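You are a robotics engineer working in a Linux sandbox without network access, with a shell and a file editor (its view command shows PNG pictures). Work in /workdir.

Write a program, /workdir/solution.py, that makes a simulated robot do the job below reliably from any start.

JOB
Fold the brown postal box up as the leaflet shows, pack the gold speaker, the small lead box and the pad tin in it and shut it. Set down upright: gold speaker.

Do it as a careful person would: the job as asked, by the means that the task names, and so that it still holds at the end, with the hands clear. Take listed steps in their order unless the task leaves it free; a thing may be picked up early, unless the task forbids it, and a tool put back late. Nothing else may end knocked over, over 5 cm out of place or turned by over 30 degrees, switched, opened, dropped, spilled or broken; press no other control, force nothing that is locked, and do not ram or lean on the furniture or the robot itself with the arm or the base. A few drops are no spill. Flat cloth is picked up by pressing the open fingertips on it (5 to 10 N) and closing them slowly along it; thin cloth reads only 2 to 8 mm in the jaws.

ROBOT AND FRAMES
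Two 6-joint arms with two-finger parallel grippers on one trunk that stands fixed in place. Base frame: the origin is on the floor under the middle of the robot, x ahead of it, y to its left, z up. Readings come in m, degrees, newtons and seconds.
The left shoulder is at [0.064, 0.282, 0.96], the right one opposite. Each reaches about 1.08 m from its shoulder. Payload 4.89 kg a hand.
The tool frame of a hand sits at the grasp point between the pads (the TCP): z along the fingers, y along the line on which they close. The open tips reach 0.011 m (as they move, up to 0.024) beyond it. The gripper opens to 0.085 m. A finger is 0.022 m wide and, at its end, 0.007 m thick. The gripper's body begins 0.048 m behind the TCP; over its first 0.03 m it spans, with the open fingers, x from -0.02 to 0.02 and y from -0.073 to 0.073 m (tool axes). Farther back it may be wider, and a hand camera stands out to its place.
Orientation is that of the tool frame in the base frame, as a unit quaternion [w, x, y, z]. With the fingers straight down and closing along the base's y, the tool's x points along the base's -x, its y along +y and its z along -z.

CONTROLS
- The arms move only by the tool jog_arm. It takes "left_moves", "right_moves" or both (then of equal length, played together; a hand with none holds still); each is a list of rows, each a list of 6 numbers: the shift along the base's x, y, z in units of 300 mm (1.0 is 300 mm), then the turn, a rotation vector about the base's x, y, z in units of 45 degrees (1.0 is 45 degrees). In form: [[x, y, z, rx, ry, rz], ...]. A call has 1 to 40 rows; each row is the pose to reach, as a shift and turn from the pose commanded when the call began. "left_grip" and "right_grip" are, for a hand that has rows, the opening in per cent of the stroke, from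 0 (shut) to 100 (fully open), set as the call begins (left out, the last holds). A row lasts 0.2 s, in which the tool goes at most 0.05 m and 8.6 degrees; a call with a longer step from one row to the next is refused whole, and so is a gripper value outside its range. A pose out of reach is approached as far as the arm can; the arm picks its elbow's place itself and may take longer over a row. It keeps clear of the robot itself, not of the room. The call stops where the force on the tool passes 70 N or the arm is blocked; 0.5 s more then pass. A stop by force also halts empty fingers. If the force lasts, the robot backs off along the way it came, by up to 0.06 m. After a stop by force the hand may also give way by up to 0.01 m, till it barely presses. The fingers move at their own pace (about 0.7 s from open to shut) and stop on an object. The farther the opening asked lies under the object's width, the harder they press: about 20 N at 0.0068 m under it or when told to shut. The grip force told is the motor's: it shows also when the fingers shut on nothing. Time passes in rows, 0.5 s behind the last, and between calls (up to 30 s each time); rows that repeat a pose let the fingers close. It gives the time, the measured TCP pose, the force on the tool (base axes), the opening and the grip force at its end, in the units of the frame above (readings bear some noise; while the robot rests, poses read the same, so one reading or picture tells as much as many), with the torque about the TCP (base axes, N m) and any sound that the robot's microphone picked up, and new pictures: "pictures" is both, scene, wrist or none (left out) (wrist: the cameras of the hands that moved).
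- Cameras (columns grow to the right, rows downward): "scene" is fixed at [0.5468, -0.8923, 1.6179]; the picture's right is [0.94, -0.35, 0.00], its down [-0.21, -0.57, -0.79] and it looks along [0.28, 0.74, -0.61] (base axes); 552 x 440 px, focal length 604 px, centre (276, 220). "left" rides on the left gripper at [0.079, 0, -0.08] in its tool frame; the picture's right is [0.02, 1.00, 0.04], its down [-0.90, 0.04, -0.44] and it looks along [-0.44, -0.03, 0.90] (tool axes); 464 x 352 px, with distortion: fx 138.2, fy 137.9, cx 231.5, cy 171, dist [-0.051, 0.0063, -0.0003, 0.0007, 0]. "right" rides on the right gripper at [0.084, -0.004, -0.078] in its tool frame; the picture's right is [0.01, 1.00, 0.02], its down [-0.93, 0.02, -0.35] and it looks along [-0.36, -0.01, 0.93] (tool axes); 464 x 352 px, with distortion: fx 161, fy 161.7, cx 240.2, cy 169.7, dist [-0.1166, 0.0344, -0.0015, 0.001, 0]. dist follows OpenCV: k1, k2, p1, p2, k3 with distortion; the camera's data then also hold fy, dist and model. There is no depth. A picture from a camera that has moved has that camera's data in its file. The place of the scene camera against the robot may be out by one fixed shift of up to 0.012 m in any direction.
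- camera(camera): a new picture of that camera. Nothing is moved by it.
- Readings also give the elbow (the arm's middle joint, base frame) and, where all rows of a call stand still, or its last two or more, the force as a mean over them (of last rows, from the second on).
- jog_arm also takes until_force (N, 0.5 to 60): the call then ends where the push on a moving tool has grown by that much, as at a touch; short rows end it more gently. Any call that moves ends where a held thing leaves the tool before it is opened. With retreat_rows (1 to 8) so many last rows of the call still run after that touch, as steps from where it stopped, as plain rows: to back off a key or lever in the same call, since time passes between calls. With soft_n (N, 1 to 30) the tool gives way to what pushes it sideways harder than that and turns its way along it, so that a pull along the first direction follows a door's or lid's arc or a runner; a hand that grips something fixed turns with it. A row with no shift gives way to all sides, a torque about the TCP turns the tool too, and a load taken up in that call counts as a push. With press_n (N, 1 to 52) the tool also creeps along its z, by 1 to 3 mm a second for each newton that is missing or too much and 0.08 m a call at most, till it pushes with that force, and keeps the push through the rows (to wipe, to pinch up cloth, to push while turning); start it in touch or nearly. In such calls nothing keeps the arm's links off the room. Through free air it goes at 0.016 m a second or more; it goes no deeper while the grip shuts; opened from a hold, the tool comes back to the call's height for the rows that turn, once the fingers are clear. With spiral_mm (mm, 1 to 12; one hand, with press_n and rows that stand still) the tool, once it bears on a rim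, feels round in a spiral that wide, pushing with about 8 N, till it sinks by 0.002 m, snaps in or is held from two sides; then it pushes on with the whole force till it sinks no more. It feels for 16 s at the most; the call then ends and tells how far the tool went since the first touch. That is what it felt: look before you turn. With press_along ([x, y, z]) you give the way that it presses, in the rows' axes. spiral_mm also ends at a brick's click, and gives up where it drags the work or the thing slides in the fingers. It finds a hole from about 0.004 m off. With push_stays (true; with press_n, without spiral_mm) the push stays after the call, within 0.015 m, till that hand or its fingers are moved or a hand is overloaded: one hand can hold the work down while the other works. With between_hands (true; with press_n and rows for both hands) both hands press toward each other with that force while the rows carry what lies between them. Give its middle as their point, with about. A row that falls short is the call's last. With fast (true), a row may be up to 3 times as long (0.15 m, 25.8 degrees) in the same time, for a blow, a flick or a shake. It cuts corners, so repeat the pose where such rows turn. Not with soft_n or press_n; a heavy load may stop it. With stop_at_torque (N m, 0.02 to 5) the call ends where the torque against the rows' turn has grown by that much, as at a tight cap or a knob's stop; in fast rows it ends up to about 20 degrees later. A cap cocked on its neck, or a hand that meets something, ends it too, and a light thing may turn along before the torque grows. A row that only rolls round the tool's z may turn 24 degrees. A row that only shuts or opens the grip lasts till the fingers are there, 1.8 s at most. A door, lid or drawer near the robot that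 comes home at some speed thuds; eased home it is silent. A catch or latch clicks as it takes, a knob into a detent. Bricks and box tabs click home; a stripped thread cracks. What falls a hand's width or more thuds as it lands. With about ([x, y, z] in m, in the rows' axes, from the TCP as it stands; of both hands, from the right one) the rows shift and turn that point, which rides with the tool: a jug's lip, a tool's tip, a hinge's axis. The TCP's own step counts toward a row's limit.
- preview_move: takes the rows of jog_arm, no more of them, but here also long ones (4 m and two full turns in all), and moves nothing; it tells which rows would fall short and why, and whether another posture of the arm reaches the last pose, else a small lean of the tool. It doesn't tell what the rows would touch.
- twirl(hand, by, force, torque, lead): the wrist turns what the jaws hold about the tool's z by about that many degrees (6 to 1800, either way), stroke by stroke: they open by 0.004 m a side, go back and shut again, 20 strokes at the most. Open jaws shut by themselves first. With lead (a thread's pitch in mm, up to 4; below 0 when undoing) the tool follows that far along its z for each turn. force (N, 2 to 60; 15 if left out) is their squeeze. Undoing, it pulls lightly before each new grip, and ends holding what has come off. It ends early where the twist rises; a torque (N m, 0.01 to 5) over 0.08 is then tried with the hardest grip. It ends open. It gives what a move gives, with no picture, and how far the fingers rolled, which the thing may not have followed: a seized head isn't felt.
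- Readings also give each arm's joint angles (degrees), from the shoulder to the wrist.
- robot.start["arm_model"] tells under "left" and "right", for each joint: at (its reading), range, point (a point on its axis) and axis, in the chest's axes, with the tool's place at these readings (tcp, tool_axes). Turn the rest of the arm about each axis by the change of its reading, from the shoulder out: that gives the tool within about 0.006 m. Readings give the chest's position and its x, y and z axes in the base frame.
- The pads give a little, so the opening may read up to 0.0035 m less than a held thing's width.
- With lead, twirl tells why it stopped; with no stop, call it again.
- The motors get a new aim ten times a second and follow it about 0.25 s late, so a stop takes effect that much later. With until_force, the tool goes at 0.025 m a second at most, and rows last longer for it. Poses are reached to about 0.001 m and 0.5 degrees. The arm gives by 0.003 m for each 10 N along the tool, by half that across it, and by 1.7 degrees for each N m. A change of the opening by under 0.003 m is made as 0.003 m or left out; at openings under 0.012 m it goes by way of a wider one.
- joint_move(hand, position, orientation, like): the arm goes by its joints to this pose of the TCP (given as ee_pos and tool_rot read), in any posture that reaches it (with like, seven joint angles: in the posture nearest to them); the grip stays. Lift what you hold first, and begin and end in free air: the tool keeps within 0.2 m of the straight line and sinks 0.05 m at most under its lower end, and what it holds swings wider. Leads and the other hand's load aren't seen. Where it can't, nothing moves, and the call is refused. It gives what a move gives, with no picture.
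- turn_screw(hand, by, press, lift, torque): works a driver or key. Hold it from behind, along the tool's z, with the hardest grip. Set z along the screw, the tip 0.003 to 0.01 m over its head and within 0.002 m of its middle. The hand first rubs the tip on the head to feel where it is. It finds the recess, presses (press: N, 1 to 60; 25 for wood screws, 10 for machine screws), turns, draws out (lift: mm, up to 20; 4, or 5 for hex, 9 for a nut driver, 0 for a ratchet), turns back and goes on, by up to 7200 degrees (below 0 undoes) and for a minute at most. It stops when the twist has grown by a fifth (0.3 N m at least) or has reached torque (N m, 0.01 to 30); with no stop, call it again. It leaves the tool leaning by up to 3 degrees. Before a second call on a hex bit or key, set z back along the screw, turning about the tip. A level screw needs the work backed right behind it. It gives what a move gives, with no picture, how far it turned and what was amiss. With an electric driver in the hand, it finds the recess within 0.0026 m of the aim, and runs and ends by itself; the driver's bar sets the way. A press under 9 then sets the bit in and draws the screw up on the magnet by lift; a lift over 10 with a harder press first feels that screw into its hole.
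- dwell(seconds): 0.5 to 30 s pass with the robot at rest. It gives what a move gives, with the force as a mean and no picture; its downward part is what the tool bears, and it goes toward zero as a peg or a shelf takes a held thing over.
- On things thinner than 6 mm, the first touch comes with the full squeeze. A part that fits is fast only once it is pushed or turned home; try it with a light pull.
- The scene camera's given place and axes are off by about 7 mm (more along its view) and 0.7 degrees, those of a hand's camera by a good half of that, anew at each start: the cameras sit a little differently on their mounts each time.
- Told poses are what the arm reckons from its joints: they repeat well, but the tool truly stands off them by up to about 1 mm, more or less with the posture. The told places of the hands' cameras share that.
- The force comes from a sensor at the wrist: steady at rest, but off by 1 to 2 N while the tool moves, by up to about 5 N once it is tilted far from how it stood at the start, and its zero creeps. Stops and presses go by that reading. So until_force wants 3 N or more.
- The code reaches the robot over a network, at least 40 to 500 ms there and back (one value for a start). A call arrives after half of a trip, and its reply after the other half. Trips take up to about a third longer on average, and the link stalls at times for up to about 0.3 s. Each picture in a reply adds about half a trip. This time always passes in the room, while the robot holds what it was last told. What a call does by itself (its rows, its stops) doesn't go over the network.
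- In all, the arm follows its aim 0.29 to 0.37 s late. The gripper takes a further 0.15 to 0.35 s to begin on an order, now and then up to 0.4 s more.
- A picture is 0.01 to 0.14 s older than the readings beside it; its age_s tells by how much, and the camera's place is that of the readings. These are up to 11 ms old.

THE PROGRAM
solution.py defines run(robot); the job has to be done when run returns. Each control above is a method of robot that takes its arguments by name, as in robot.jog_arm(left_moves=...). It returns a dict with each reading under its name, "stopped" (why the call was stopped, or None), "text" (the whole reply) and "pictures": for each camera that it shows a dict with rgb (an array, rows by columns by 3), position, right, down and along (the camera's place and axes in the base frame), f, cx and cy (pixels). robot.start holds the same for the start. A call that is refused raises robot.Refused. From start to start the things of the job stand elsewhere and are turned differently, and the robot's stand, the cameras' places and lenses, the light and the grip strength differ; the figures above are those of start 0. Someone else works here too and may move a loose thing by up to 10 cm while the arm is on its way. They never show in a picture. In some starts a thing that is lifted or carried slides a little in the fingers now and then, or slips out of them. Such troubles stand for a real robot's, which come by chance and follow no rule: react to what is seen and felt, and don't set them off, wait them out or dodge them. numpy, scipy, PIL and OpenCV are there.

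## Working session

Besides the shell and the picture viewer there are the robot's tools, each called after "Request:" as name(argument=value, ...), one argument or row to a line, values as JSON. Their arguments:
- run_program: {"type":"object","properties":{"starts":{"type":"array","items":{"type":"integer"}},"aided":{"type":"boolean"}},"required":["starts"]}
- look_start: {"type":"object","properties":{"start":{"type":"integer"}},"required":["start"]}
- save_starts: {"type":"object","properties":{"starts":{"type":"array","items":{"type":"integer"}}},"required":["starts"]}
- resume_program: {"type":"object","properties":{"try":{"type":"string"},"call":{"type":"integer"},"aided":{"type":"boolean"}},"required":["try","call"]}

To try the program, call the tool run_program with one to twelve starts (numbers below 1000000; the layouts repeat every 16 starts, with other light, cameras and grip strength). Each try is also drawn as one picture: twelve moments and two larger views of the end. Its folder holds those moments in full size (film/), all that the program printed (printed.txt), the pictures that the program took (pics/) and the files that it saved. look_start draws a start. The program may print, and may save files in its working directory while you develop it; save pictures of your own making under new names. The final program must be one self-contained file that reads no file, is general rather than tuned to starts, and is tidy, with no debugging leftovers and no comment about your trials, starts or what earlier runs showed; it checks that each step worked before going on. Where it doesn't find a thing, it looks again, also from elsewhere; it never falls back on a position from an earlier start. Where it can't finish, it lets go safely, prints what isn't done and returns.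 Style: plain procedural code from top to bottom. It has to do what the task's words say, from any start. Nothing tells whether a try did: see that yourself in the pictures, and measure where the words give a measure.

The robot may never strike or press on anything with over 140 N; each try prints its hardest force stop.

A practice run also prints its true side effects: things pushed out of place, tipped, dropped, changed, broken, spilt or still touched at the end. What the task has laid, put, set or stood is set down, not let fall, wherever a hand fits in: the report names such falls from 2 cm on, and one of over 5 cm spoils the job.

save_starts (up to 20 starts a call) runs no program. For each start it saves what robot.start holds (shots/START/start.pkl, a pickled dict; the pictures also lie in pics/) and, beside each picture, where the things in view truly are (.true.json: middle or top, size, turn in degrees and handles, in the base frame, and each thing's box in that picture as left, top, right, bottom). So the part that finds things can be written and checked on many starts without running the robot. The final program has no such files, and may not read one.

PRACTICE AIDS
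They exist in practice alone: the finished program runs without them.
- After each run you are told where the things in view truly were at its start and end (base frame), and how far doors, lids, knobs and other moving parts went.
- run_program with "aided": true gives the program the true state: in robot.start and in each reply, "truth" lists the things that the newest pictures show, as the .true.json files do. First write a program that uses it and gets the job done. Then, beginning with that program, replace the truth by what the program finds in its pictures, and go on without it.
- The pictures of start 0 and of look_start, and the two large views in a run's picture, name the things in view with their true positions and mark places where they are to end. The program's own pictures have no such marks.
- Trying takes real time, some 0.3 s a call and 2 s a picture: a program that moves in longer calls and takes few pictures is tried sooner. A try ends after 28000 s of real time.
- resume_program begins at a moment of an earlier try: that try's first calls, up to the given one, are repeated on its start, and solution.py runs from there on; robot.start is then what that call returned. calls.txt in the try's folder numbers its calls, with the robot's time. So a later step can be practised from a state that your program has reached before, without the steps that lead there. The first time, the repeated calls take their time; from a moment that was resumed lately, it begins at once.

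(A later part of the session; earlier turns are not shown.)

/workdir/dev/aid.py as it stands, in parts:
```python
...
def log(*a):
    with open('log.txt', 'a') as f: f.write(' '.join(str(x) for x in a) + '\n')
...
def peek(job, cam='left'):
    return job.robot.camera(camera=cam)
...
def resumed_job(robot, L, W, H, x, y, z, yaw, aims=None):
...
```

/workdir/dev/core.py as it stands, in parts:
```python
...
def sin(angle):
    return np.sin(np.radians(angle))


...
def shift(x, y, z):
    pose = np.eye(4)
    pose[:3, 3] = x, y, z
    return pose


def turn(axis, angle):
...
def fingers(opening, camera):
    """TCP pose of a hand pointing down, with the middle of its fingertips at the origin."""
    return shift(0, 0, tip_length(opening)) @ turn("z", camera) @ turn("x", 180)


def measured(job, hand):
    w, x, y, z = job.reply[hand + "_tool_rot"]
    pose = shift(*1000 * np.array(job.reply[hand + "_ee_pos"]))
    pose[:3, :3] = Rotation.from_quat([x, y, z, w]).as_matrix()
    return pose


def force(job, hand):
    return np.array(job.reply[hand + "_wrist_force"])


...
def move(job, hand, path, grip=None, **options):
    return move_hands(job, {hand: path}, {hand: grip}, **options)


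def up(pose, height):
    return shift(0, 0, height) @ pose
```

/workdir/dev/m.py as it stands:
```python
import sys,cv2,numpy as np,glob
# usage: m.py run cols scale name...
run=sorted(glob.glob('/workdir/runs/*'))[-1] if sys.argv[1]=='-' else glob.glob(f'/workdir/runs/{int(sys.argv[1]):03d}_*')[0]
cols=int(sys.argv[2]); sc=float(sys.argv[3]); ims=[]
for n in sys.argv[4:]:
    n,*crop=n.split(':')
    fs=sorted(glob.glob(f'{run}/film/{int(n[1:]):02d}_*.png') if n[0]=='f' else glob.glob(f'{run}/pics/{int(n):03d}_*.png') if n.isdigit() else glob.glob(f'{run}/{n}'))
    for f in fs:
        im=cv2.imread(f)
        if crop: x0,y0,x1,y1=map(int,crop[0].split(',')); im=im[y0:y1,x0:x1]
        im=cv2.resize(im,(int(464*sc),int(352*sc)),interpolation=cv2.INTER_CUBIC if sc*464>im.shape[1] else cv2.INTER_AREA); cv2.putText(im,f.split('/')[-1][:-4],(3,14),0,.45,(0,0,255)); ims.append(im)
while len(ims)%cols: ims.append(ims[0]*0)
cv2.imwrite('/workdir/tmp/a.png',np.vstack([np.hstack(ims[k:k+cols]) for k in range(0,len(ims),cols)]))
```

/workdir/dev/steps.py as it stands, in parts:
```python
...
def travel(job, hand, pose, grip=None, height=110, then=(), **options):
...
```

```bash
cd /workdir && cat dev/steps.py dev/aid.py dev/e2.py dev/e3.py
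```

```text
def polar(radius, angle):
    return radius * np.array([cos(angle), 0, sin(angle)])


def crease_frame(job, x, y, outward):
    return job.box @ shift(x, y, 0) @ turn("z", outward)


def travel(job, hand, pose, grip=None, height=110, then=(), **options):
    level = job.box[2, 3] + height + 24
    start, goal = (up(p, max(0, level - p[2, 3])) for p in (job.aim[hand], pose))
    if job.aim[hand][2, 3] < level:
        move(job, hand, [start])
    limit = -15 if hand == "left" else 35
    roll = (heading(goal) - limit) % 360 - (heading(start) - limit) % 360
    middle = blend(turn("z", roll / 2) @ start, turn("z", -roll / 2) @ goal, 0.5)
    middle[:3, 3] = (start + goal)[:3, 3] / 2
    move(job, hand, [middle, goal, pose, *then], grip, **options)


def hold_down(job, hand, x, y, lean=32):
    side = 1 if hand == "right" else -1
    pose = job.box @ shift(x, y, CARD) @ turn("x", side * lean) @ shift(0, side * 5, 0) @ fingers(0, 180)
    travel(job, hand, up(pose, 6), 0, rest=2)
    free = force(job, hand)
    press(job, hand, np.array([0, 0, -1]), 30, 17, 32)
    move(job, hand, [shift(*(force(job, hand) - free)[:2] / 2.2, 0) @ job.aim[hand]])


def lift_edge(job, hand, frame, camera, width, angle, preload=7, shrink=0):
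    def pose(point):
        return frame @ shift(*point) @ turn("y", 5) @ shift(-42.5, 0, 0) @ fingers(85, camera)
    radius = width - 3
    if preload:
        travel(job, hand, pose([width + 8, 0, 6]), 85)
        move(job, hand, [pose([width + 7, 0, 0])], speed=30, rest=2)
        press(job, hand, -frame[:3, 0], preload, 10, 22)
        radius = width + (job.aim[hand] - pose([width, 0, 0]))[:3, 3] @ frame[:3, 0]
    else:
        move(job, hand, [pose([width + 12, 0, 20]), pose([width + 8, 0, 1]), pose([radius, 0, 1])], speed=60)
    move(job, hand, [pose(polar(radius - shrink * min(1, a / 25), a)) for a in np.linspace(4, angle, 11)], speed=60, rest=2)
    move(job, hand, [pose(polar(width + 14, a)) for a in np.linspace(angle, 35, 3)], speed=100)


def push_over(job, hand, frame, camera, width, angle, lean=10):
    def pose(a):
        point = polar(width, a) + polar(CARD / 2, a - 90) - polar(14, max(a, 90 - lean)) + [0, 0, CARD / 2]
        point[2] = max(point[2], 2)
        return frame @ shift(*point) @ turn("y", lean) @ shift(6.5, 0, 0) @ fingers(0, camera)
    start = frame @ shift(6, 0, 0) @ np.linalg.inv(frame) @ pose(12)
    move(job, hand, [up(start, 45)], 0, rest=4)
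    move(job, hand, [start] + [pose(a) for a in np.linspace(15, angle, 16)], speed=100, rest=4)
    move(job, hand, [pose(a) for a in np.linspace(angle, 60, 7)[1:]])


def fold_side(job, side, angle=162):
    frame = crease_frame(job, side * job.L / 2, job.W / 2 - 30, 90 - 90 * side)
    lift_edge(job, "left", frame, 90 * side, job.H, 55)
    push_over(job, "left", frame, 90 * side, job.H, angle)


def fold_ear(job, hand, side, end):
    hinge = job.box @ shift(side * job.L / 2, end * (job.W / 2 - 3.5), 0) @ turn("y", side * 6) @ shift(0, 0, job.H - 23)

    def pose(angle, gap, lead=11):
        return (hinge @ turn("z", end * (90 + side * angle)) @ shift(job.H - 17, 0, 0)
                @ fingers(gap, 90 - 90 * side + end * side * lead * abs(cos(angle))))
    travel(job, hand, pose(-20, 56, 0), 56)
    move(job, hand, [pose(-15, 8)], 8, speed=20, rest=2)
    move(job, hand, [pose(a, 8) for a in np.linspace(-15, 157, 26)], rest=2)
    move(job, hand, [pose(a, 8, 0) for a in np.linspace(150, 82, 10)], 18)


def front_point(job, wall, bend, reach):
    return polar(job.H, wall) + polar(6.6, wall + bend / 2) + polar(reach, wall + bend) + polar(CARD / 2, wall + bend - 90) + [0, 0, CARD / 2]


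def roll_front(job, x=0, K=None):
    H = job.H
    frame = crease_frame(job, x, -job.W / 2, -90)
    lift_edge(job, "right", frame @ shift(H + 3, 0, 0), -90, H + 3, 47, shrink=1)
    lift_edge(job, "right", frame, -90, 2 * H + 6, 70, preload=0, shrink=5)

    def pose(wall, bend, lean, reach, gap):
        point = front_point(job, wall, bend, H) - polar(H - reach, max(wall + bend, 90 - lean))
        back = np.interp(wall + bend + lean, [150, 190], [6.5, 0])
        return frame @ shift(*point) @ turn("y", lean) @ shift(gap / 2 + back, 0, 0) @ fingers(gap, -90)
    start = shift(*8 * frame[:3, 0]) @ pose(12, 0, 3, 40, 58)
    move(job, "right", [up(start, 90)], 58, rest=2)
    keys = np.array([(14, 0, 3), (55, 0, 25), (84, 15, 30), (91, 40, 35), (88, 68, 38), (76, 90, 40)])
    keys = np.vstack([np.linspace(a, b, 5)[:-1] for a, b in zip(keys, keys[1:])] + [keys[-1:]])
    move(job, "right", [start] + [pose(*k, 42, 58) for k in keys], speed=70)
    peek(job, "right")
    for wall, bend, lean, reach in K or ((81, 100, 32, 37), (85, 114, 22, 33), (88, 132, 10, 32), (90, 150, 2, 34), (90, 167, 0, 39)):
        if np.linalg.norm(force(job, "right")) > 40:
            return False
        gap = (CARD / 2 + 42 * cos(wall) - front_point(job, wall, bend, reach)[0]) / cos(lean)
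        move(job, "right", [pose(wall, bend, lean, reach, gap)], gap, speed=50)
        peek(job, "right")
    move(job, "right", [pose(90, 180, 0, 42, 10)], 0, speed=30, rest=5)


def press(job, hand, direction, push, first, limit):
    start, free = job.aim[hand], force(job, hand)
    depth = first
    while depth <= limit:
        move(job, hand, [shift(*depth * direction) @ start], speed=40, rest=2)
        missing = push - (free - force(job, hand)) @ direction
        if missing < 0.2 * push:
            return True
        depth += missing / 2.2
    return False


def heading(pose):
    return np.degrees(np.arctan2(pose[1, 0], pose[0, 0]))


# ---- dev harness ----
import sys as _sys
_H = [61, 63, 59.5, 58.5, 64.5, 63.5, 59.5, 62.5, 60, 58.5, 59, 58, 59.5, 61, 59, 63.5]
_SHORT = {'front wall': 'f', 'wall top': 't', 'inner wall': 'i', 'back wall': 'b', 'lid': 'l', 'left side': 'ns', 'right side': 'rs', 'left front ear': 'nfe', 'left back ear': 'nbe',
          'right front ear': 'rfe', 'right back ear': 'rbe', 'left lid wing': 'nw', 'right lid wing': 'rw'}
def log(*a):
    with open('log.txt', 'a') as f: f.write(' '.join(str(x) for x in a) + '\n')
class Spy:
    def __init__(s, robot):
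        s.r = robot; s.start = robot.start; s.Refused = robot.Refused; s.n = 0; s.T = {}; s.note(robot.start); s.job = None
    def note(s, r):
        t = r.get('truth') or []
        d = {x['name'].replace('brown postal box', '').strip() or 'box': x for x in t}
        s.T.update(d); return d
    def __getattr__(s, name):
        def call(**k):
            f = _sys._getframe(1); names = []
            while f and f.f_code.co_name != 'run': names.append(f.f_code.co_name); f = f.f_back
            names = [n for n in names if n not in ('move', 'move_hands')]
            try: r = getattr(s.r, name)(**k)
            except s.Refused as e:
                log('REFUSED', name, names[:2], e); raise
            s.n += 1; out = [s.n, (names or ['run'])[0], r.get('time_s')]
            if name != 'camera' and 'left_ee_pos' in r:
                for h in HANDS:
                    F = np.round(r[h + '_wrist_force']).astype(int).tolist()
                    if h + '_moves' in k or np.abs(F).max() > 2:
                        e = 1000 * np.array(r[h + '_ee_pos']) - s.job.aim[h][:3, 3] if s.job else np.zeros(3)
                        out += [h[0].upper() if h + '_moves' in k else h[0], str(F).replace(' ', '') if np.abs(F).max() > 1 else '', 'e' + str(np.round(e).astype(int).tolist()).replace(' ', '') if np.abs(e).max() > 1.5 and h + '_moves' in k else '', f"o{r[h + '_opening'] * 1000:.1f}" if h + '_grip' in k else '']
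                out += [l[:160] for l in r['text'].split('\n') if l.strip() and not l.startswith(('left_', 'right_', 'chest', 'time_s', 'left joints', 'right joints'))]
            if r.get('pictures'):
                d = s.note(r); b = d.get('box')
                if b: out += ['box', b['centre'], b['yaw'], b['tilt']]
                out += [f"{_SHORT.get(n, n)}{v['now']:.0f}" for n, v in d.items() if abs(v.get('now', 0)) > 1.5]
            log(*[o for o in out if o != '']); return r
        return call
def peek(job, cam='left'):
    return job.robot.camera(camera=cam)
def aided_job(robot, layout):
    s = Spy(robot); job = SimpleNamespace(robot=s, reply=robot.start, aim={}); s.job = job
    for h in HANDS: job.aim[h] = measured(job, h)
    b = s.T['box']; job.L, job.W, job.H = b['size'][0] * 1000, b['size'][1] * 1000, _H[layout]
    job.box = shift(b['centre'][0] * 1000, b['centre'][1] * 1000, (b['centre'][2] * 1000 - 1.5 + sum(b['foot_top_z']) * 1000 - 3) / 3) @ turn('z', b['yaw'])
    log(job.box[:3, 3], b)
    return job
def resumed_job(robot, L, W, H, x, y, z, yaw, aims=None):
    s = Spy(robot); job = SimpleNamespace(robot=s, reply=robot.start, aim={}, L=L, W=W, H=H)
    if 'left_ee_pos' not in job.reply: job.reply = robot.dwell(seconds=.5); s.n += 1
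    s.job = job
    for h in HANDS:
        job.aim[h] = measured(job, h); job.aim[h][2, 3] -= force(job, h)[2] / 2.7 * (force(job, h)[2] > 8)
    job.box = shift(x, y, z) @ turn('z', yaw)
    return job
def run(robot):
    job=aided_job(robot,13)
    hold_down(job,'right',0,-job.W/2+20)
    fold_side(job,-1,162); fold_side(job,1,168); peek(job)
    fold_ear(job,'left',1,1); fold_ear(job,'left',-1,1)
    hold_down(job,'left',0,job.W/2-15,38)
    fold_ear(job,'right',1,-1); fold_ear(job,'right',-1,-1); peek(job,'right')
    roll_front(job); peek(job,'right')
    move(job,'right',[job.aim['right']],30,rest=3)
    move(job,'right',[up(job.aim['right'],100)]); peek(job,'right'); peek(job)
def run(robot):
    job=resumed_job(robot,209,139,61,471.5,124,734,1.0); H=61; x=0
    for side in (-1,1):
        P=lambda x: job.box@shift(side*(job.L/2+x),-job.W/2+18,H-15)@fingers(0,270)
        travel(job,'right',P(40),0); move(job,'right',[P(6)],speed=50,rest=2); peek(job,'right'); move(job,'right',[P(30)],speed=30)
    peek(job,'right')
    roll_front(job); peek(job,'right')
    move(job,'right',[job.aim['right']],30,rest=3)
    move(job,'right',[up(job.aim['right'],100)]); peek(job,'right'); peek(job)
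```

```bash
cd /workdir && cat dev/l.sh dev/t.py && cat tmp/t3.py && bash dev/l.sh | tail -25; ls runs
```

```text
d=$(ls -d /workdir/runs/*|tail -1); [ -n "$R" ] && d=$(ls -d /workdir/runs/$R*)
python3 - $d/log.txt "$@" <<'P'
import sys,re
last={}; lb=None; out=''
for l in open(sys.argv[1]):
    l=l.rstrip()
    if ' travel ' in l and 'stopped' not in l and 'short' not in l and len(l)<70: continue
    if ' None ' in l:
        m=re.search(r'box (\[.*?\] \S+ \S+)',l); s=''
        if m and m[1]!=lb: lb=m[1]; s+=' '+lb.replace(' 0.','').replace('[0.','[')
        for k,v in re.findall(r' ([a-z]+)(-?\d+)(?= |$)',l):
            if abs(int(v)-last.get(k,0))>1: last[k]=int(v); s+=f' {k}{v}'
        out+=' >'+s
    else: out+='\n'+(l if 'h' in sys.argv[2:] else re.sub(r' [lr] \[[-0-9,]*\]','',l))
print(out)
P
ls $d/pics/*.png | xargs -n1 basename | sed 's/.png//;s/_right/r/;s/_left/l/;s/_scene/s/' | tr '\n' ' '
import sys; sys.path.insert(0,'/workdir/dev')
import sim as SM
exec(open('/workdir/dev/core.py').read()+open('/workdir/dev/steps.py').read())
def mk(verbose=True,**kw):
    s=SM.Sim(**kw); job=SimpleNamespace(robot=s,reply=s.start,aim={})
    for h in HANDS: job.aim[h]=measured(job,h)
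    job.L,job.W,job.H=s.dims; p,y,_=s.boxpose(); job.box=shift(p[0]*1000,p[1]*1000,s.z*1000)@turn('z',y); s.p0=p
    def state(tag=''):
        p,y,t=s.boxpose()
        print(tag,f'{s.d.time:.1f}',np.round((p-s.p0)*1000).astype(int).tolist(),f'{y:.1f} {t:.0f}',' '.join(f'{k}{v:.0f}' for k,v in s.angles().items() if abs(v)>1.5),'| F',*[np.round(-s.F[h]).astype(int).tolist() for h in HANDS],s.contacts())
    s.state=state
    if verbose:
        j=s.jog_arm
        def jj(**k):
            r=j(**k)
            if s.verbose and sys._getframe(3).f_code.co_name!='travel': state(sys._getframe(3).f_code.co_name)
            return r
        s.jog_arm=jj
    s.verbose=verbose
    return s,job
def peek(job,cam=None): job.robot.state('peek')
def log(*a): print(*a)
import mujoco
def preset(s,**an):
    for n,a in an.items():
        k=s.names.index(n); s.d.qpos[s.qi[k]]=s.m.qpos_spring[s.qi[k]]=np.radians(a); s.qm[k]=a/s.sett+13
    mujoco.mj_forward(s.m,s.d)
def rnd(seed,**kw):
    g=np.random.default_rng(seed); U=g.uniform
    p=dict(L=U(185,211),W=U(119,141),H=U(58,65),hard=U(0,.15),mu=U(.7,1.4),muc=U(.35,.7),mub=U(.3,.8),sett=U(.55,.62),kk=U(1.1,1.6)); p.update(kw)
    s,job=mk(verbose=False,**p); s.k0*=U(.97,1.03,len(s.k0)); s.par=p; s.g=g
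    s.m.dof_frictionloss[s.m.jnt_dofadr[s.ji]]=s.k0*np.radians(1.5)
    job.box=job.box@shift(U(-2,2),U(-1.5,1.5),0)@turn('z',U(-.7,.7)); job.H+=U(-.7,.7)
    return s,job
def pmap(f,xs):
    import multiprocessing as mp
    with mp.get_context('fork').Pool(2) as p: return p.map(f,xs,1)
exec(open('/workdir/dev/t.py').read())
def peek(job,cam=None):
    a=job.robot.angles(); job.out.append(f"{a['f']:.0f},{a['t']:.0f},{a['i']:.0f} e{max(a['nfe'],a['rfe']):.0f} s{min(a['ns'],a['rs']):.0f} F{np.linalg.norm(job.robot.F['right']):.0f}")
def trial(seed):
    s,job=rnd(seed); U=s.g.uniform; sd=U(*SD); job.out=[]
    preset(s,ns=sd,rs=sd+U(-2,2),nfe=81,rfe=82,nbe=81,rbe=81)
    hold_down(job,'left',0,job.W/2-15,38)
    roll_front(job); peek(job)
    return s.locked,f"{seed} {s.locked:d} sd{sd:.0f} mu{s.par['mu']:.1f},{s.par['muc']:.2f} "+'|'.join(job.out)
SD=(74,84)
if __name__=='__main__':
    for ok,t in pmap(trial,range(10)): print(t)

3 run 137.9 R [-10,-4,1] e[-5,-1,-1] > [473,124,735] 1.0 0 nfe81 ns92 nbe82 rbe82 rs76 rfe82
5 run 140.1 R
8 run 146.2 R [12,-5,0] e[3,-2,1] > [469,124,736]0 0 rs92 ns82
10 run 148.2 R > [469,124,735]0 0 rs84
14 lift_edge 155.2 R
15 press 156.9 R [2,-6,1]
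16 press 158.4 R [0,-6,0] e[-1,-2,0]
17 press 159.8 R [2,-9,-1] e[-1,-3,0]
18 lift_edge 163.2 R [2,-10,5] e[0,-3,1]
19 lift_edge 164.8 R
20 lift_edge 166.9 R
21 lift_edge 172.4 R [0,-2,-1]
22 lift_edge 174.9 R
23 roll_front 176.7 R o58.5
24 roll_front 184.8 R [0,0,3] e[-1,1,3] > [47,125,735]0 0 t32 i30 f91 rfe95 nfe97 ns78 rs80
26 roll_front 186.8 R [-2,0,5] e[-1,1,3] o48.0 > i51 ns80
28 roll_front 188.4 R [0,-2,10] e[-1,0,5] o40.5 > t28 i73 ns82
30 roll_front 190.6 R [-2,0,16] e[-1,2,8] o34.8 > t23 i96 rfe92 nfe92 rs82
32 roll_front 192.8 R [-7,-4,34] e[-1,1,14] o26.5 > t25 i107 rs84 ns84
34 roll_front 194.1 R [-5,2,36] e[-1,4,17] o26.5 > t30 i112 f89 rfe90 nfe90
36 roll_front 197.4 R [0,-2,13] e[0,0,5] o9.2 > t58 i121 ns88 rs88
38 run 200.7 R [0,2,2] e[-1,1,6] o30.0
39 run 202.1 R > [47,124,735]0 0 i69 t29 f51 ns82 rs84 rfe82 nfe81 >
073r 079r 081r 099r 101r 103r 105r 107r 109r 112r 115r 116l 002_start6
003_start6
004_start6
005_start6
006_start6
007_start6
009_start13
010_start13
011_start13
012_start13
013_start13
014_start13
015_start13
016_start13
017_start13
018_start13
019_start13
020_start13
021_start13
```

View /workdir/start0/pics/000_scene.png

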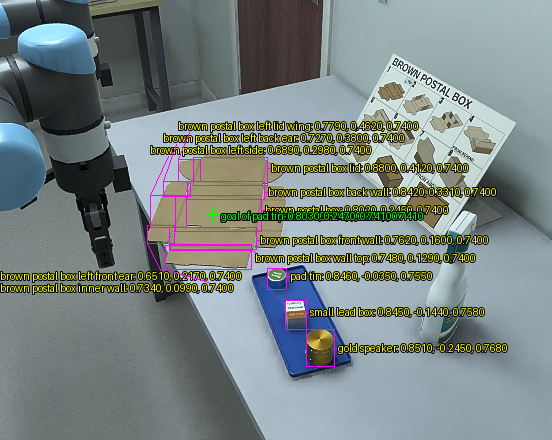

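```bash
cd /workdir && python3 dev/m.py 21 2 1.3 105 107 109 112 && tail -12 runs/021_start13/calls.txt
```

```text
78 190.6 s jog_arm
79 190.8 s camera
80 192.8 s jog_arm
81 193.0 s camera
82 194.1 s jog_arm
83 194.4 s camera
84 197.4 s jog_arm
85 197.6 s camera
86 200.7 s jog_arm
87 202.1 s jog_arm
88 202.4 s camera
89 202.7 s camera
```

View /workdir/tmp/a.png

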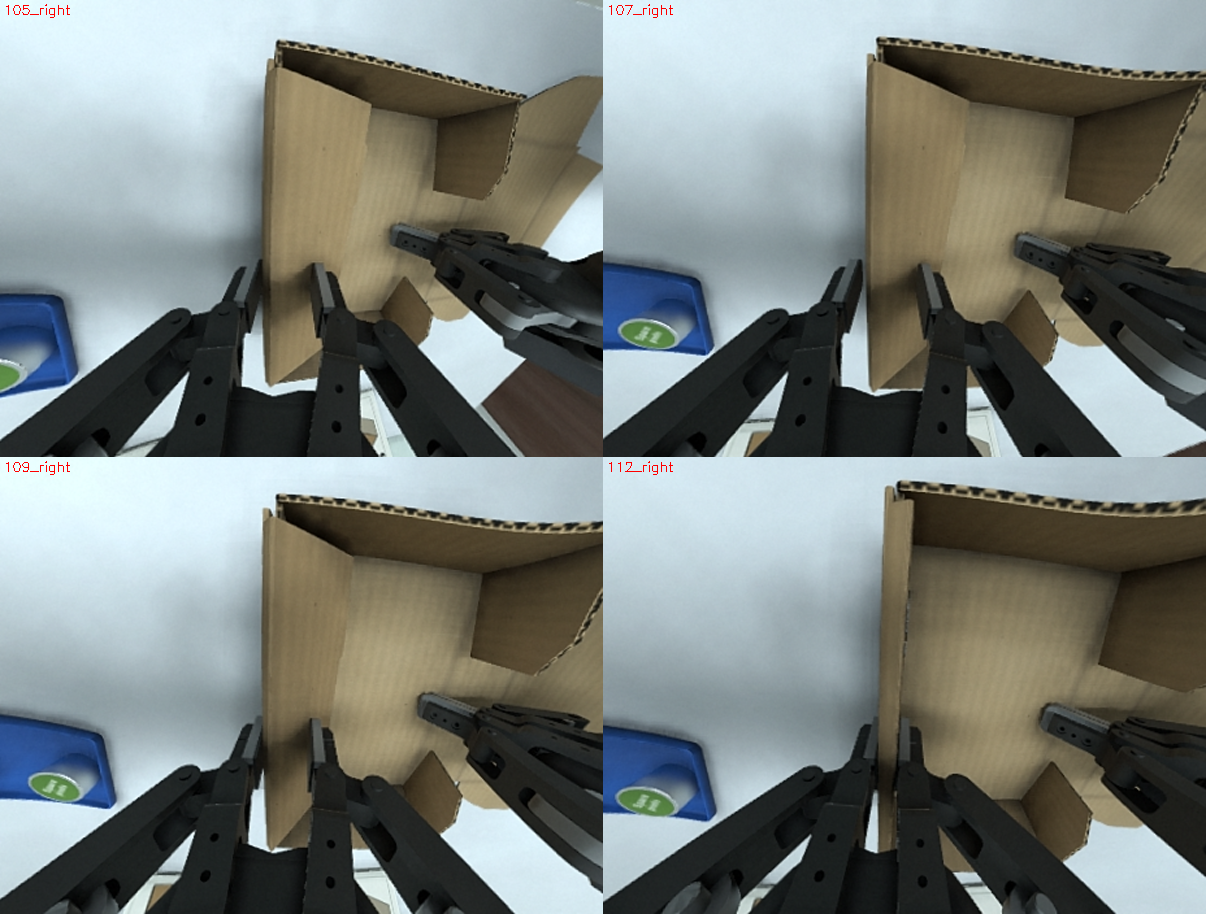

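```bash
cd /workdir && cat > dev/e3.py <<'E'
def run(robot):
    job=resumed_job(robot,209,139,61,470,124,734,1.0); H=61; x=0
    for k in range(3):
        move(job,'right',[up(job.aim['right'],-7)],speed=20,rest=2); peek(job,'right')
    move(job,'right',[job.aim['right']],30,rest=3)
    move(job,'right',[up(job.aim['right'],100)]); peek(job,'right')
E
cat dev/core.py dev/steps.py dev/aid.py dev/e3.py > solution.py
```

```text
(no output)
```

Request:
resume_program(
  try="021_start13",
  call=84,
  aided=true,
)

```text
start 13: the program ran to its end; ended at 208 s after 9 calls; force stops 0; side effects: post box is still touched; picture: runs/022_start13/film.png
truly, at the start (base frame, m): brown postal box middle [0.471, 0.124, 0.735], turned 1.0 degrees; gold speaker middle [0.519, -0.324, 0.762], turned 175.0 degrees; brown postal box inside top [0.471, 0.126, 0.737], turned 1.0 degrees; small lead box middle [0.567, -0.264, 0.752], turned 167.0 degrees; pad tin middle [0.578, -0.16, 0.749], turned 141.0 degrees; spray bottle middle [0.705, -0.524, 0.869], turned -171.0 degrees; order tray middle [0.559, -0.258, 0.739], turned 168.0 degrees; brown postal box right side middle [0.607, 0.126, 0.735], turned to -0.0 degrees (shut 90.0, open 0.0); brown postal box right front ear middle [0.608, 0.028, 0.735], turned to -0.0 degrees (shut 90.0, open 0.0); brown postal box front wall middle [0.473, 0.024, 0.735], turned to -0.0 degrees (shut 90.0, open 0.0); brown postal box right back ear middle [0.605, 0.222, 0.735], turned to 0.0 degrees (shut 90.0, open 0.0); brown postal box back wall middle [0.47, 0.225, 0.735], turned to -0.0 degrees (shut 90.0, open 0.0); brown postal box wall top middle [0.473, -0.01, 0.735], turned to 0.0 degrees (shut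 90.0, open 0.0); brown postal box inner wall middle [0.474, -0.043, 0.735], turned to 0.0 degrees (shut 90.0, open 0.0); brown postal box left side middle [0.336, 0.122, 0.735], turned to -0.0 degrees (shut 90.0, open 0.0); brown postal box right lid wing middle [0.591, 0.325, 0.735], turned to 0.0 degrees (shut 90.0, open 0.0)
truly, at the end (base frame, m): brown postal box middle [0.47, 0.125, 0.735], turned 0.0 degrees; gold speaker middle [0.519, -0.324, 0.762], turned 175.0 degrees; brown postal box inside top [0.47, 0.126, 0.737], turned 0.0 degrees; small lead box middle [0.567, -0.264, 0.752], turned 167.0 degrees; pad tin middle [0.578, -0.16, 0.749], turned 141.0 degrees; brown postal box back wall middle [0.47, 0.225, 0.735], turned to 0.1 degrees (shut 90.0, open 0.0); brown postal box inner wall middle [0.47, 0.043, 0.802], turned to 70.1 degrees (shut 90.0, open 0.0); brown postal box left back ear middle [0.389, 0.195, 0.77], turned to 81.4 degrees (shut 90.0, open 0.0); brown postal box right back ear middle [0.549, 0.195, 0.769], turned to 81.8 degrees (shut 90.0, open 0.0); brown postal box wall top middle [0.47, 0.016, 0.786], turned to 33.5 degrees (shut 90.0, open 0.0); brown postal box front wall middle [0.47, 0.035, 0.759], turned to 50.7 degrees (shut 90.0, open 0.0); brown postal box right front ear middle [0.547, 0.054, 0.769], turned to 82.5 degrees (shut 90.0, open 0.0); brown postal box left front ear middle [0.391, 0.053, 0.77], turned to 81.1 degrees (shut 90.0, open 0.0); brown postal box left side middle [0.361, 0.125, 0.766], turned to 81.5 degrees (shut 90.0, open 0.0); brown postal box right side middle [0.578, 0.125, 0.766], turned to 83.9 degrees (shut 90.0, open 0.0); brown postal box lid middle [0.47, 0.32, 0.735], turned to -0.1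 degrees (shut 90.0, open 0.0)
truly, parts that move: brown postal box right side turns from 90 (shut) to 0 (open) degrees: -0 at the start, -0 to 92 on the way, 83.9 at the end; brown postal box right front ear turns from 90 (shut) to 0 (open) degrees: -0 at the start, -0 to 95.2 on the way, 82.5 at the end; brown postal box front wall turns from 90 (shut) to 0 (open) degrees: -0 at the start, -0.8 to 91.1 on the way, 50.7 at the end; brown postal box right back ear turns from 90 (shut) to 0 (open) degrees: 0 at the start, 0 to 81.9 on the way, 81.8 at the end; brown postal box back wall turns from 90 (shut) to 0 (open) degrees: -0 at the start, -0 to 0.3 on the way, 0.1 at the end; brown postal box wall top turns from 90 (shut) to 0 (open) degrees: 0 at the start, 0 to 60.6 on the way, 33.5 at the end; brown postal box inner wall turns from 90 (shut) to 0 (open) degrees: 0 at the start, 0 to 121.4 on the way, 70.1 at the end; brown postal box left side turns from 90 (shut) to 0 (open) degrees: -0 at the start, -0 to 91.9 on the way, 81.5 at the end
```

```bash
cd /workdir && bash dev/l.sh
```

```text
1 run 199.0 R [-5,-6,29] e[0,0,12] > [47,125,735]0 0 t59 i121 f90 rfe90 nbe81 nfe90 rbe82 ns88 rs88
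3 run 201.0 R [-9,-10,45] e[0,0,19] >
5 run 202.9 R [-11,-10,61] e[0,0,26] > i119 t61
7 run 206.2 R [0,2,2] e[0,0,26] o30.0
8 run 207.6 R > i70 t34 f51 rfe82 nfe81 ns82 rs84
114r 116r 118r 121r 
```

```bash
cd /workdir && cat > dev/e3.py <<'E'
def run(robot):
    job=resumed_job(robot,209,139,61,470,124.7,734,0.3); H=61; x=0
    p=measured(job,'right'); job.aim['right']=job.aim['right']
    tip=(np.linalg.inv(job.box)@p@shift(0,0,24))[:3,3]; log('tip',tip)
    def pose(lean,h): return job.box@shift(-50*sin(lean)/sin(45),tip[1],h)@turn('y',lean)@fingers(12,180)
    move(job,'right',[job.aim['right']],12,rest=2); peek(job,'right')
    move(job,'right',[pose(a,24) for a in (15,30,45)],speed=40); peek(job,'right')
    for h in (18,13,8,3,-2):
        move(job,'right',[pose(45,h)],speed=20,rest=2); peek(job,'left')
        if force(job,'right')[2]>45: break
    move(job,'right',[pose(45,24)],30,rest=3)
    move(job,'right',[up(job.aim['right'],100)]); peek(job,'left')
E
cat dev/core.py dev/steps.py dev/aid.py dev/e3.py > solution.py
```

```text
(no output)
```

Request:
resume_program(
  try="021_start13",
  call=84,
  aided=true,
)

```text
start 13: the program ran to its end; ended at 214 s after 15 calls; force stops 0; side effects: post box is still touched; picture: runs/023_start13/film.png
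truly, at the start (base frame, m): brown postal box middle [0.471, 0.124, 0.735], turned 1.0 degrees; gold speaker middle [0.519, -0.324, 0.762], turned 175.0 degrees; brown postal box inside top [0.471, 0.126, 0.737], turned 1.0 degrees; small lead box middle [0.567, -0.264, 0.752], turned 167.0 degrees; pad tin middle [0.578, -0.16, 0.749], turned 141.0 degrees; spray bottle middle [0.705, -0.524, 0.869], turned -171.0 degrees; order tray middle [0.559, -0.258, 0.739], turned 168.0 degrees; brown postal box right side middle [0.607, 0.126, 0.735], turned to -0.0 degrees (shut 90.0, open 0.0); brown postal box right front ear middle [0.608, 0.028, 0.735], turned to -0.0 degrees (shut 90.0, open 0.0); brown postal box front wall middle [0.473, 0.024, 0.735], turned to -0.0 degrees (shut 90.0, open 0.0); brown postal box right back ear middle [0.605, 0.222, 0.735], turned to 0.0 degrees (shut 90.0, open 0.0); brown postal box back wall middle [0.47, 0.225, 0.735], turned to -0.0 degrees (shut 90.0, open 0.0); brown postal box wall top middle [0.473, -0.01, 0.735], turned to 0.0 degrees (shut 90.0, open 0.0); brown postal box inner wall middle [0.474, -0.043, 0.735], turned to 0.0 degrees (shut 90.0, open 0.0); brown postal box left side middle [0.336, 0.122, 0.735], turned to -0.0 degrees (shut 90.0, open 0.0); brown postal box right lid wing middle [0.591, 0.325, 0.735], turned to 0.0 degrees (shut 90.0, open 0.0)
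truly, at the end (base frame, m): brown postal box middle [0.469, 0.124, 0.735], turned 0.0 degrees; gold speaker middle [0.519, -0.324, 0.762], turned 175.0 degrees; brown postal box inside top [0.469, 0.126, 0.737], turned 0.0 degrees; small lead box middle [0.567, -0.264, 0.752], turned 167.0 degrees; pad tin middle [0.578, -0.16, 0.749], turned 141.0 degrees; brown postal box back wall middle [0.47, 0.224, 0.735], turned to 0.2 degrees (shut 90.0, open 0.0); brown postal box left back ear middle [0.389, 0.195, 0.77], turned to 81.4 degrees (shut 90.0, open 0.0); brown postal box right back ear middle [0.549, 0.194, 0.769], turned to 81.8 degrees (shut 90.0, open 0.0); brown postal box inner wall middle [0.469, 0.044, 0.8], turned to 70.9 degrees (shut 90.0, open 0.0); brown postal box wall top middle [0.469, 0.015, 0.786], turned to 38.0 degrees (shut 90.0, open 0.0); brown postal box left front ear middle [0.391, 0.053, 0.77], turned to 81.1 degrees (shut 90.0, open 0.0); brown postal box front wall middle [0.469, 0.035, 0.759], turned to 50.8 degrees (shut 90.0, open 0.0); brown postal box left side middle [0.36, 0.124, 0.766], turned to 81.5 degrees (shut 90.0, open 0.0); brown postal box right side middle [0.577, 0.123, 0.766], turned to 83.8 degrees (shut 90.0, open 0.0); brown postal box lid middle [0.47, 0.319, 0.735], turned to -0.2 degrees (shut 90.0, open 0.0); brown postal box right front ear middle [0.546, 0.053, 0.769], turned to 82.5 degrees (shut 90.0, open 0.0)
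truly, parts that move: brown postal box right side turns from 90 (shut) to 0 (open) degrees: -0 at the start, -0 to 88.4 on the way, 83.8 at the end; brown postal box right front ear turns from 90 (shut) to 0 (open) degrees: -0 at the start, -0 to 82.5 on the way, 82.5 at the end; brown postal box front wall turns from 90 (shut) to 0 (open) degrees: -0 at the start, -0 to 90.5 on the way, 50.8 at the end; brown postal box right back ear turns from 90 (shut) to 0 (open) degrees: 0 at the start, 0 to 81.9 on the way, 81.8 at the end; brown postal box back wall turns from 90 (shut) to 0 (open) degrees: -0 at the start, -0 to 0.2 on the way, 0.2 at the end; brown postal box wall top turns from 90 (shut) to 0 (open) degrees: 0 at the start, 0 to 69.9 on the way, 38 at the end; brown postal box inner wall turns from 90 (shut) to 0 (open) degrees: 0 at the start, 0 to 121.4 on the way, 70.9 at the end; brown postal box left side turns from 90 (shut) to 0 (open) degrees: -0 at the start, -0 to 88.4 on the way, 81.5 at the end
```

```bash
cd /workdir && bash dev/l.sh
```

```text
tip [  2.24780857 -66.56010389  25.90023999]
1 run 200.3 R [0,3,1] e[0,1,5] o12.5 > [47,124,735]0 0 t53 i121 f90 nbe81 nfe90 rbe82 rs88 ns88
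3 run 202.6 R [3,3,6] e[1,1,2] > [469,124,735]0 0 t55
5 run 204.6 R [0,1,17] e[1,1,5] > i118 t58
7 run 206.5 R [0,-1,24] e[1,1,8] > i107 t70
9 run 208.5 R [-2,-4,36] e[2,1,11] >
11 run 210.5 R [-5,-5,47] e[2,1,16] >
13 run 212.4 R [0,0,7] o30.5
14 run 214.0 R > i71 t38 nfe81 f51 ns82 rs84 rfe82
114r 116r 118l 121l 123l 125l 128l 
```

```bash
cd /workdir && cat > dev/e3.py <<'E'
def run(robot):
    job=resumed_job(robot,209,139,61,470,124.7,734,0.3); H=61; x=0
    p=measured(job,'right'); job.aim['right']=job.aim['right']
    tip=(np.linalg.inv(job.box)@p@shift(0,0,24))[:3,3]; log('tip',tip)
    def pose(lean,h): return job.box@shift(-50*sin(lean)/sin(45),tip[1],h)@turn('y',lean)@fingers(12,180)
    move(job,'right',[job.aim['right']],12,rest=2)
    move(job,'right',[pose(a,24) for a in (15,30,45)]+[pose(45,9)],speed=40,rest=2); peek(job,'left')
    move(job,'right',[job.aim['right']],0,rest=4); peek(job,'left')
    move(job,'right',[pose(45,0)],speed=20,rest=2); peek(job,'left')
    move(job,'right',[job.aim['right']],10,rest=4); peek(job,'left')
    move(job,'right',[pose(45,24)],30,rest=3)
    move(job,'right',[up(job.aim['right'],100)]); peek(job,'left')
E
cat dev/core.py dev/steps.py dev/aid.py dev/e3.py > solution.py
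```

```text
(no output)
```

Request:
resume_program(
  try="021_start13",
  call=84,
  aided=true,
)

```text
start 13: the program ran to its end; ended at 214 s after 12 calls; force stops 0; side effects: post box is still touched; picture: runs/024_start13/film.png
truly, at the start (base frame, m): brown postal box middle [0.471, 0.124, 0.735], turned 1.0 degrees; gold speaker middle [0.519, -0.324, 0.762], turned 175.0 degrees; brown postal box inside top [0.471, 0.126, 0.737], turned 1.0 degrees; small lead box middle [0.567, -0.264, 0.752], turned 167.0 degrees; pad tin middle [0.578, -0.16, 0.749], turned 141.0 degrees; spray bottle middle [0.705, -0.524, 0.869], turned -171.0 degrees; order tray middle [0.559, -0.258, 0.739], turned 168.0 degrees; brown postal box right side middle [0.607, 0.126, 0.735], turned to -0.0 degrees (shut 90.0, open 0.0); brown postal box right front ear middle [0.608, 0.028, 0.735], turned to -0.0 degrees (shut 90.0, open 0.0); brown postal box front wall middle [0.473, 0.024, 0.735], turned to -0.0 degrees (shut 90.0, open 0.0); brown postal box right back ear middle [0.605, 0.222, 0.735], turned to 0.0 degrees (shut 90.0, open 0.0); brown postal box back wall middle [0.47, 0.225, 0.735], turned to -0.0 degrees (shut 90.0, open 0.0); brown postal box wall top middle [0.473, -0.01, 0.735], turned to 0.0 degrees (shut 90.0, open 0.0); brown postal box inner wall middle [0.474, -0.043, 0.735], turned to 0.0 degrees (shut 90.0, open 0.0); brown postal box left side middle [0.336, 0.122, 0.735], turned to -0.0 degrees (shut 90.0, open 0.0); brown postal box right lid wing middle [0.591, 0.325, 0.735], turned to 0.0 degrees (shut 90.0, open 0.0)
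truly, at the end (base frame, m): brown postal box middle [0.469, 0.124, 0.735], turned 0.0 degrees; gold speaker middle [0.519, -0.324, 0.762], turned 175.0 degrees; brown postal box inside top [0.469, 0.126, 0.737], turned 0.0 degrees; small lead box middle [0.567, -0.264, 0.752], turned 167.0 degrees; pad tin middle [0.578, -0.16, 0.749], turned 141.0 degrees; brown postal box back wall middle [0.47, 0.224, 0.735], turned to 0.0 degrees (shut 90.0, open 0.0); brown postal box left back ear middle [0.394, 0.195, 0.766], turned to 81.4 degrees (shut 90.0, open 0.0); brown postal box right back ear middle [0.546, 0.194, 0.766], turned to 81.9 degrees (shut 90.0, open 0.0); brown postal box wall top middle [0.469, 0.057, 0.796], turned to 90.5 degrees (shut 90.0, open 0.0); brown postal box inner wall middle [0.469, 0.061, 0.766], turned to 88.8 degrees (shut 90.0, open 0.0); brown postal box front wall middle [0.469, 0.054, 0.766], turned to 89.5 degrees (shut 90.0, open 0.0); brown postal box left front ear middle [0.395, 0.058, 0.766], turned to 89.6 degrees (shut 90.0, open 0.0); brown postal box left side middle [0.364, 0.125, 0.766], turned to 89.3 degrees (shut 90.0, open 0.0); brown postal box right side middle [0.574, 0.123, 0.766], turned to 89.3 degrees (shut 90.0, open 0.0); brown postal box lid middle [0.471, 0.319, 0.735], turned to -0.0 degrees (shut 90.0, open 0.0); brown postal box left lid wing middle [0.348, 0.323, 0.735], turned to 0.0 degrees (shut 90.0, open 0.0)
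truly, parts that move: brown postal box right side turns from 90 (shut) to 0 (open) degrees: -0 at the start, -0 to 89.3 on the way, 89.3 at the end; brown postal box right front ear turns from 90 (shut) to 0 (open) degrees: -0 at the start, -0 to -0 on the way, -0 at the end; brown postal box front wall turns from 90 (shut) to 0 (open) degrees: -0 at the start, -0 to 90.5 on the way, 89.5 at the end; brown postal box right back ear turns from 90 (shut) to 0 (open) degrees: 0 at the start, 0 to 81.9 on the way, 81.9 at the end; brown postal box back wall turns from 90 (shut) to 0 (open) degrees: -0 at the start, -0 to -0 on the way, 0 at the end; brown postal box wall top turns from 90 (shut) to 0 (open) degrees: 0 at the start, 0 to 90.6 on the way, 90.5 at the end; brown postal box inner wall turns from 90 (shut) to 0 (open) degrees: 0 at the start, 0 to 121.4 on the way, 88.8 at the end; brown postal box left side turns from 90 (shut) to 0 (open) degrees: -0 at the start, -0 to 89.3 on the way, 89.3 at the end
```

```bash
cd /workdir && bash dev/l.sh
```

```text
tip [  2.24780857 -66.56010389  25.90023999]
1 run 200.3 R [0,3,1] e[0,1,5] o12.5
2 run 203.1 R [-2,-2,34] e[2,1,11] > [469,124,735]0 0 i107 f90 t70 nfe90 nbe81 rbe82 ns88 rs88
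4 run 205.7 R [0,-6,33] e[2,0,11] o10.0 > i110
6 run 207.9 R [-7,-9,61] e[2,0,19] > i106 t74
8 run 210.1 R [-5,-6,50] e[3,1,16] o11.2 heard: click, click > i90 t91
10 run 212.1 R [-1,1,4] o30.5
11 run 213.6 R >
115l 118l 120l 122l 125l 
```

```bash
cd /workdir && cat > dev/e3.py <<'E'
def run(robot):
    job=resumed_job(robot,209,139,61,470,124.7,734,0.3); H=61; x=0
    p=measured(job,'right'); job.aim['right']=job.aim['right']
    tip=(np.linalg.inv(job.box)@p@shift(0,0,24))[:3,3]; log('tip',tip)
    def pose(lean,h): return job.box@shift(-50*sin(lean)/sin(45),tip[1],h)@turn('y',lean)@fingers(12,180)
    move(job,'right',[job.aim['right']],9.3,rest=5); peek(job,'left')
    move(job,'right',[pose(a,24) for a in (15,30,45)]+[pose(45,18)],speed=40,rest=2); peek(job,'left')
    for h in (13,10,7,4,1,-2,-5):
        move(job,'right',[pose(45,h)],speed=20,rest=2)
        if 'click' in job.reply['text'] or force(job,'right')[2]>60: break
    peek(job,'left')
    move(job,'right',[pose(45,24)],30,rest=3)
    move(job,'right',[up(job.aim['right'],100)]); peek(job,'left')
E
cat dev/core.py dev/steps.py dev/aid.py dev/e3.py > solution.py; python3 dev/m.py 24 2 1.3 115 122 125 f11
```

```text
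(no output)
```

View /workdir/tmp/a.png

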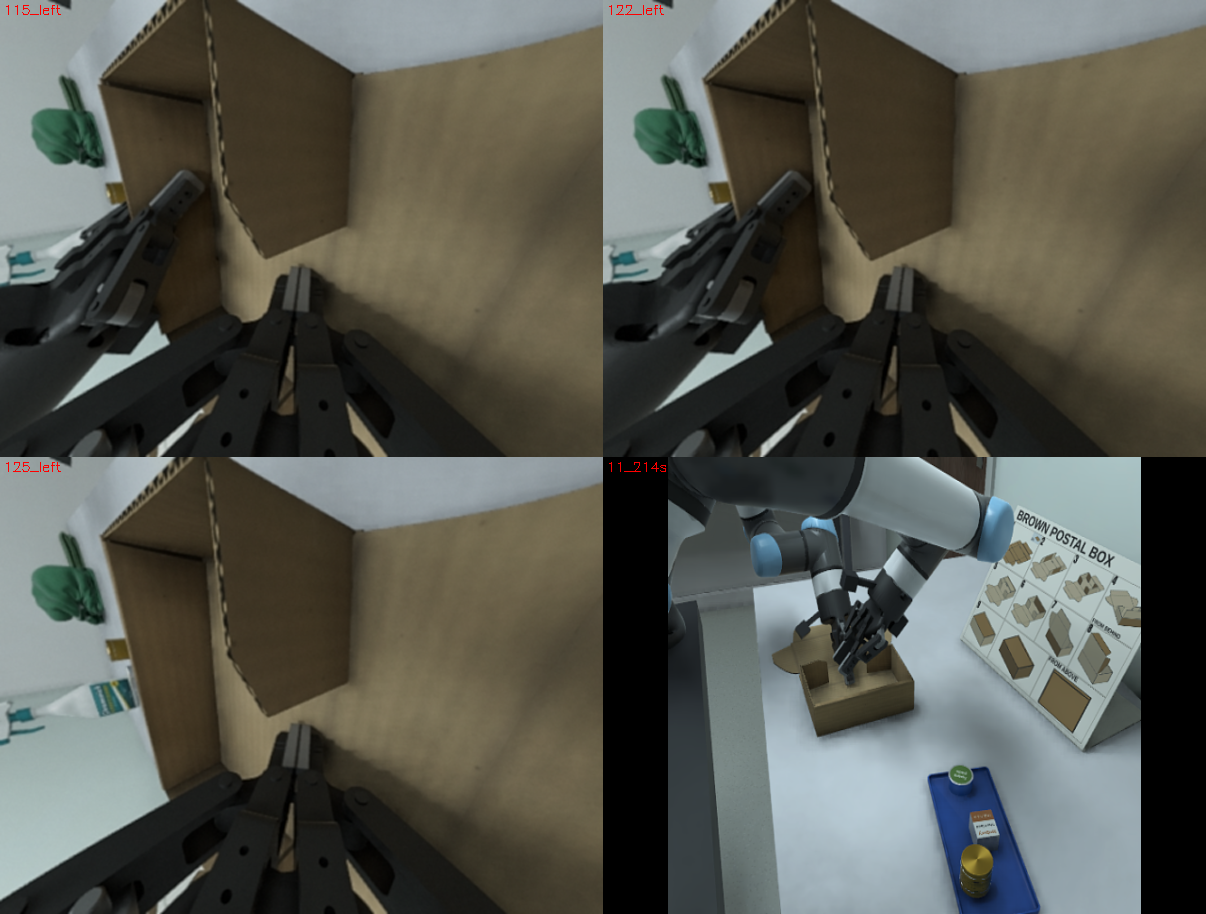

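Request:
resume_program(
  try="021_start13",
  call=84,
  aided=true,
)

```text
start 13: the program ran to its end; ended at 221 s after 17 calls; force stops 0; side effects: post box is still touched; picture: runs/025_start13/film.png
truly, at the start (base frame, m): brown postal box middle [0.471, 0.124, 0.735], turned 1.0 degrees; gold speaker middle [0.519, -0.324, 0.762], turned 175.0 degrees; brown postal box inside top [0.471, 0.126, 0.737], turned 1.0 degrees; small lead box middle [0.567, -0.264, 0.752], turned 167.0 degrees; pad tin middle [0.578, -0.16, 0.749], turned 141.0 degrees; spray bottle middle [0.705, -0.524, 0.869], turned -171.0 degrees; order tray middle [0.559, -0.258, 0.739], turned 168.0 degrees; brown postal box right side middle [0.607, 0.126, 0.735], turned to -0.0 degrees (shut 90.0, open 0.0); brown postal box right front ear middle [0.608, 0.028, 0.735], turned to -0.0 degrees (shut 90.0, open 0.0); brown postal box front wall middle [0.473, 0.024, 0.735], turned to -0.0 degrees (shut 90.0, open 0.0); brown postal box right back ear middle [0.605, 0.222, 0.735], turned to 0.0 degrees (shut 90.0, open 0.0); brown postal box back wall middle [0.47, 0.225, 0.735], turned to -0.0 degrees (shut 90.0, open 0.0); brown postal box wall top middle [0.473, -0.01, 0.735], turned to 0.0 degrees (shut 90.0, open 0.0); brown postal box inner wall middle [0.474, -0.043, 0.735], turned to 0.0 degrees (shut 90.0, open 0.0); brown postal box left side middle [0.336, 0.122, 0.735], turned to -0.0 degrees (shut 90.0, open 0.0); brown postal box right lid wing middle [0.591, 0.325, 0.735], turned to 0.0 degrees (shut 90.0, open 0.0)
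truly, at the end (base frame, m): brown postal box middle [0.463, 0.124, 0.735], turned -5.0 degrees; gold speaker middle [0.519, -0.324, 0.762], turned 175.0 degrees; brown postal box inside top [0.463, 0.126, 0.737], turned -5.0 degrees; small lead box middle [0.567, -0.264, 0.752], turned 167.0 degrees; pad tin middle [0.578, -0.16, 0.749], turned 141.0 degrees; brown postal box back wall middle [0.471, 0.224, 0.735], turned to 0.0 degrees (shut 90.0, open 0.0); brown postal box left back ear middle [0.393, 0.2, 0.766], turned to 81.3 degrees (shut 90.0, open 0.0); brown postal box right back ear middle [0.545, 0.188, 0.766], turned to 81.8 degrees (shut 90.0, open 0.0); brown postal box wall top middle [0.458, 0.057, 0.797], turned to 81.3 degrees (shut 90.0, open 0.0); brown postal box inner wall middle [0.458, 0.061, 0.767], turned to 98.0 degrees (shut 90.0, open 0.0); brown postal box front wall middle [0.457, 0.054, 0.766], turned to 89.6 degrees (shut 90.0, open 0.0); brown postal box left front ear middle [0.384, 0.063, 0.766], turned to 89.6 degrees (shut 90.0, open 0.0); brown postal box left side middle [0.358, 0.132, 0.766], turned to 89.0 degrees (shut 90.0, open 0.0); brown postal box right side middle [0.568, 0.115, 0.766], turned to 89.0 degrees (shut 90.0, open 0.0); brown postal box lid middle [0.479, 0.319, 0.735], turned to -0.0 degrees (shut 90.0, open 0.0); brown postal box left lid wing middle [0.356, 0.331, 0.735], turned to 0.0 degrees (shut 90.0, open 0.0)
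truly, parts that move: brown postal box right side turns from 90 (shut) to 0 (open) degrees: -0 at the start, -0 to 89 on the way, 89 at the end; brown postal box right front ear turns from 90 (shut) to 0 (open) degrees: -0 at the start, -0 to -0 on the way, -0 at the end; brown postal box front wall turns from 90 (shut) to 0 (open) degrees: -0 at the start, -0 to 90.5 on the way, 89.6 at the end; brown postal box right back ear turns from 90 (shut) to 0 (open) degrees: 0 at the start, 0 to 81.9 on the way, 81.8 at the end; brown postal box back wall turns from 90 (shut) to 0 (open) degrees: -0 at the start, -0 to -0 on the way, 0 at the end; brown postal box wall top turns from 90 (shut) to 0 (open) degrees: 0 at the start, 0 to 81.3 on the way, 81.3 at the end; brown postal box inner wall turns from 90 (shut) to 0 (open) degrees: 0 at the start, 0 to 121.4 on the way, 98 at the end; brown postal box left side turns from 90 (shut) to 0 (open) degrees: -0 at the start, -0 to 89 on the way, 89 at the end
```

```bash
cd /workdir && bash dev/l.sh
```

```text
tip [  2.24780857 -66.56010389  25.90023999]
1 run 200.3 R [1,2,0] e[0,0,5] o10.5 > [47,124,735]0 0 i121 t56 f90 nbe81 nfe90 rbe82 ns88 rs88
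3 run 202.4 R [2,0,1] e[19,-1,12] stopped in row 3 (right hand): the held thing left the tool; the commanded pose is now the measured one
4 run 203.6 L [-14,-5,41] e[-2,-1,11]
5 run 206.5 R [10,0,22] e[6,0,7] > [462,123,735] -4.0 0 i119 t61
7 run 208.4 R [8,-2,28] e[6,0,10]
8 run 209.9 R [7,-2,31] e[6,0,12]
9 run 211.4 R [7,-5,38] e[6,1,14]
10 run 213.4 R [4,-7,44] e[7,1,16]
11 run 214.8 R [2,-8,50] e[7,1,18]
12 run 216.2 R [1,-9,58] e[7,1,20]
13 run 217.7 R [-2,-10,65] e[7,1,22] heard: click, click > [462,124,735] -5.0 0 i99 t81
15 run 219.7 R [-1,0,5] o29.5
16 run 221.1 R [2,0,1] > [463,124,735] -5.0 0
114l 119l 128l 131l 
```

```bash
cd /workdir && cat > dev/e3.py <<'E'
def run(robot):
    job=resumed_job(robot,209,139,61,470,124.7,734,0.3); H=61; x=0
    job.aim['right']=measured(job,'right')
    def pose(h): return job.box@shift(78,-job.W/2+5,H+3+h)@turn('y',22)@shift(-5,0,0)@fingers(0,90)
    travel(job,'left',pose(10),0,rest=2); peek(job)
    move(job,'right',[up(job.aim['right'],5)],10,rest=5); peek(job,'left')
    for h in (0,-3,-6,-9,-12,-15,-18,-21):
        move(job,'left',[pose(h)],speed=20,rest=2); peek(job)
        if 'click' in job.reply['text'] or force(job,'left')[2]>60: break
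    move(job,'left',[pose(h-4)],speed=20,rest=2); peek(job)
    move(job,'left',[pose(60)]); peek(job,'left')
E
cat dev/core.py dev/steps.py dev/aid.py dev/e3.py > solution.py
```

```text
(no output)
```

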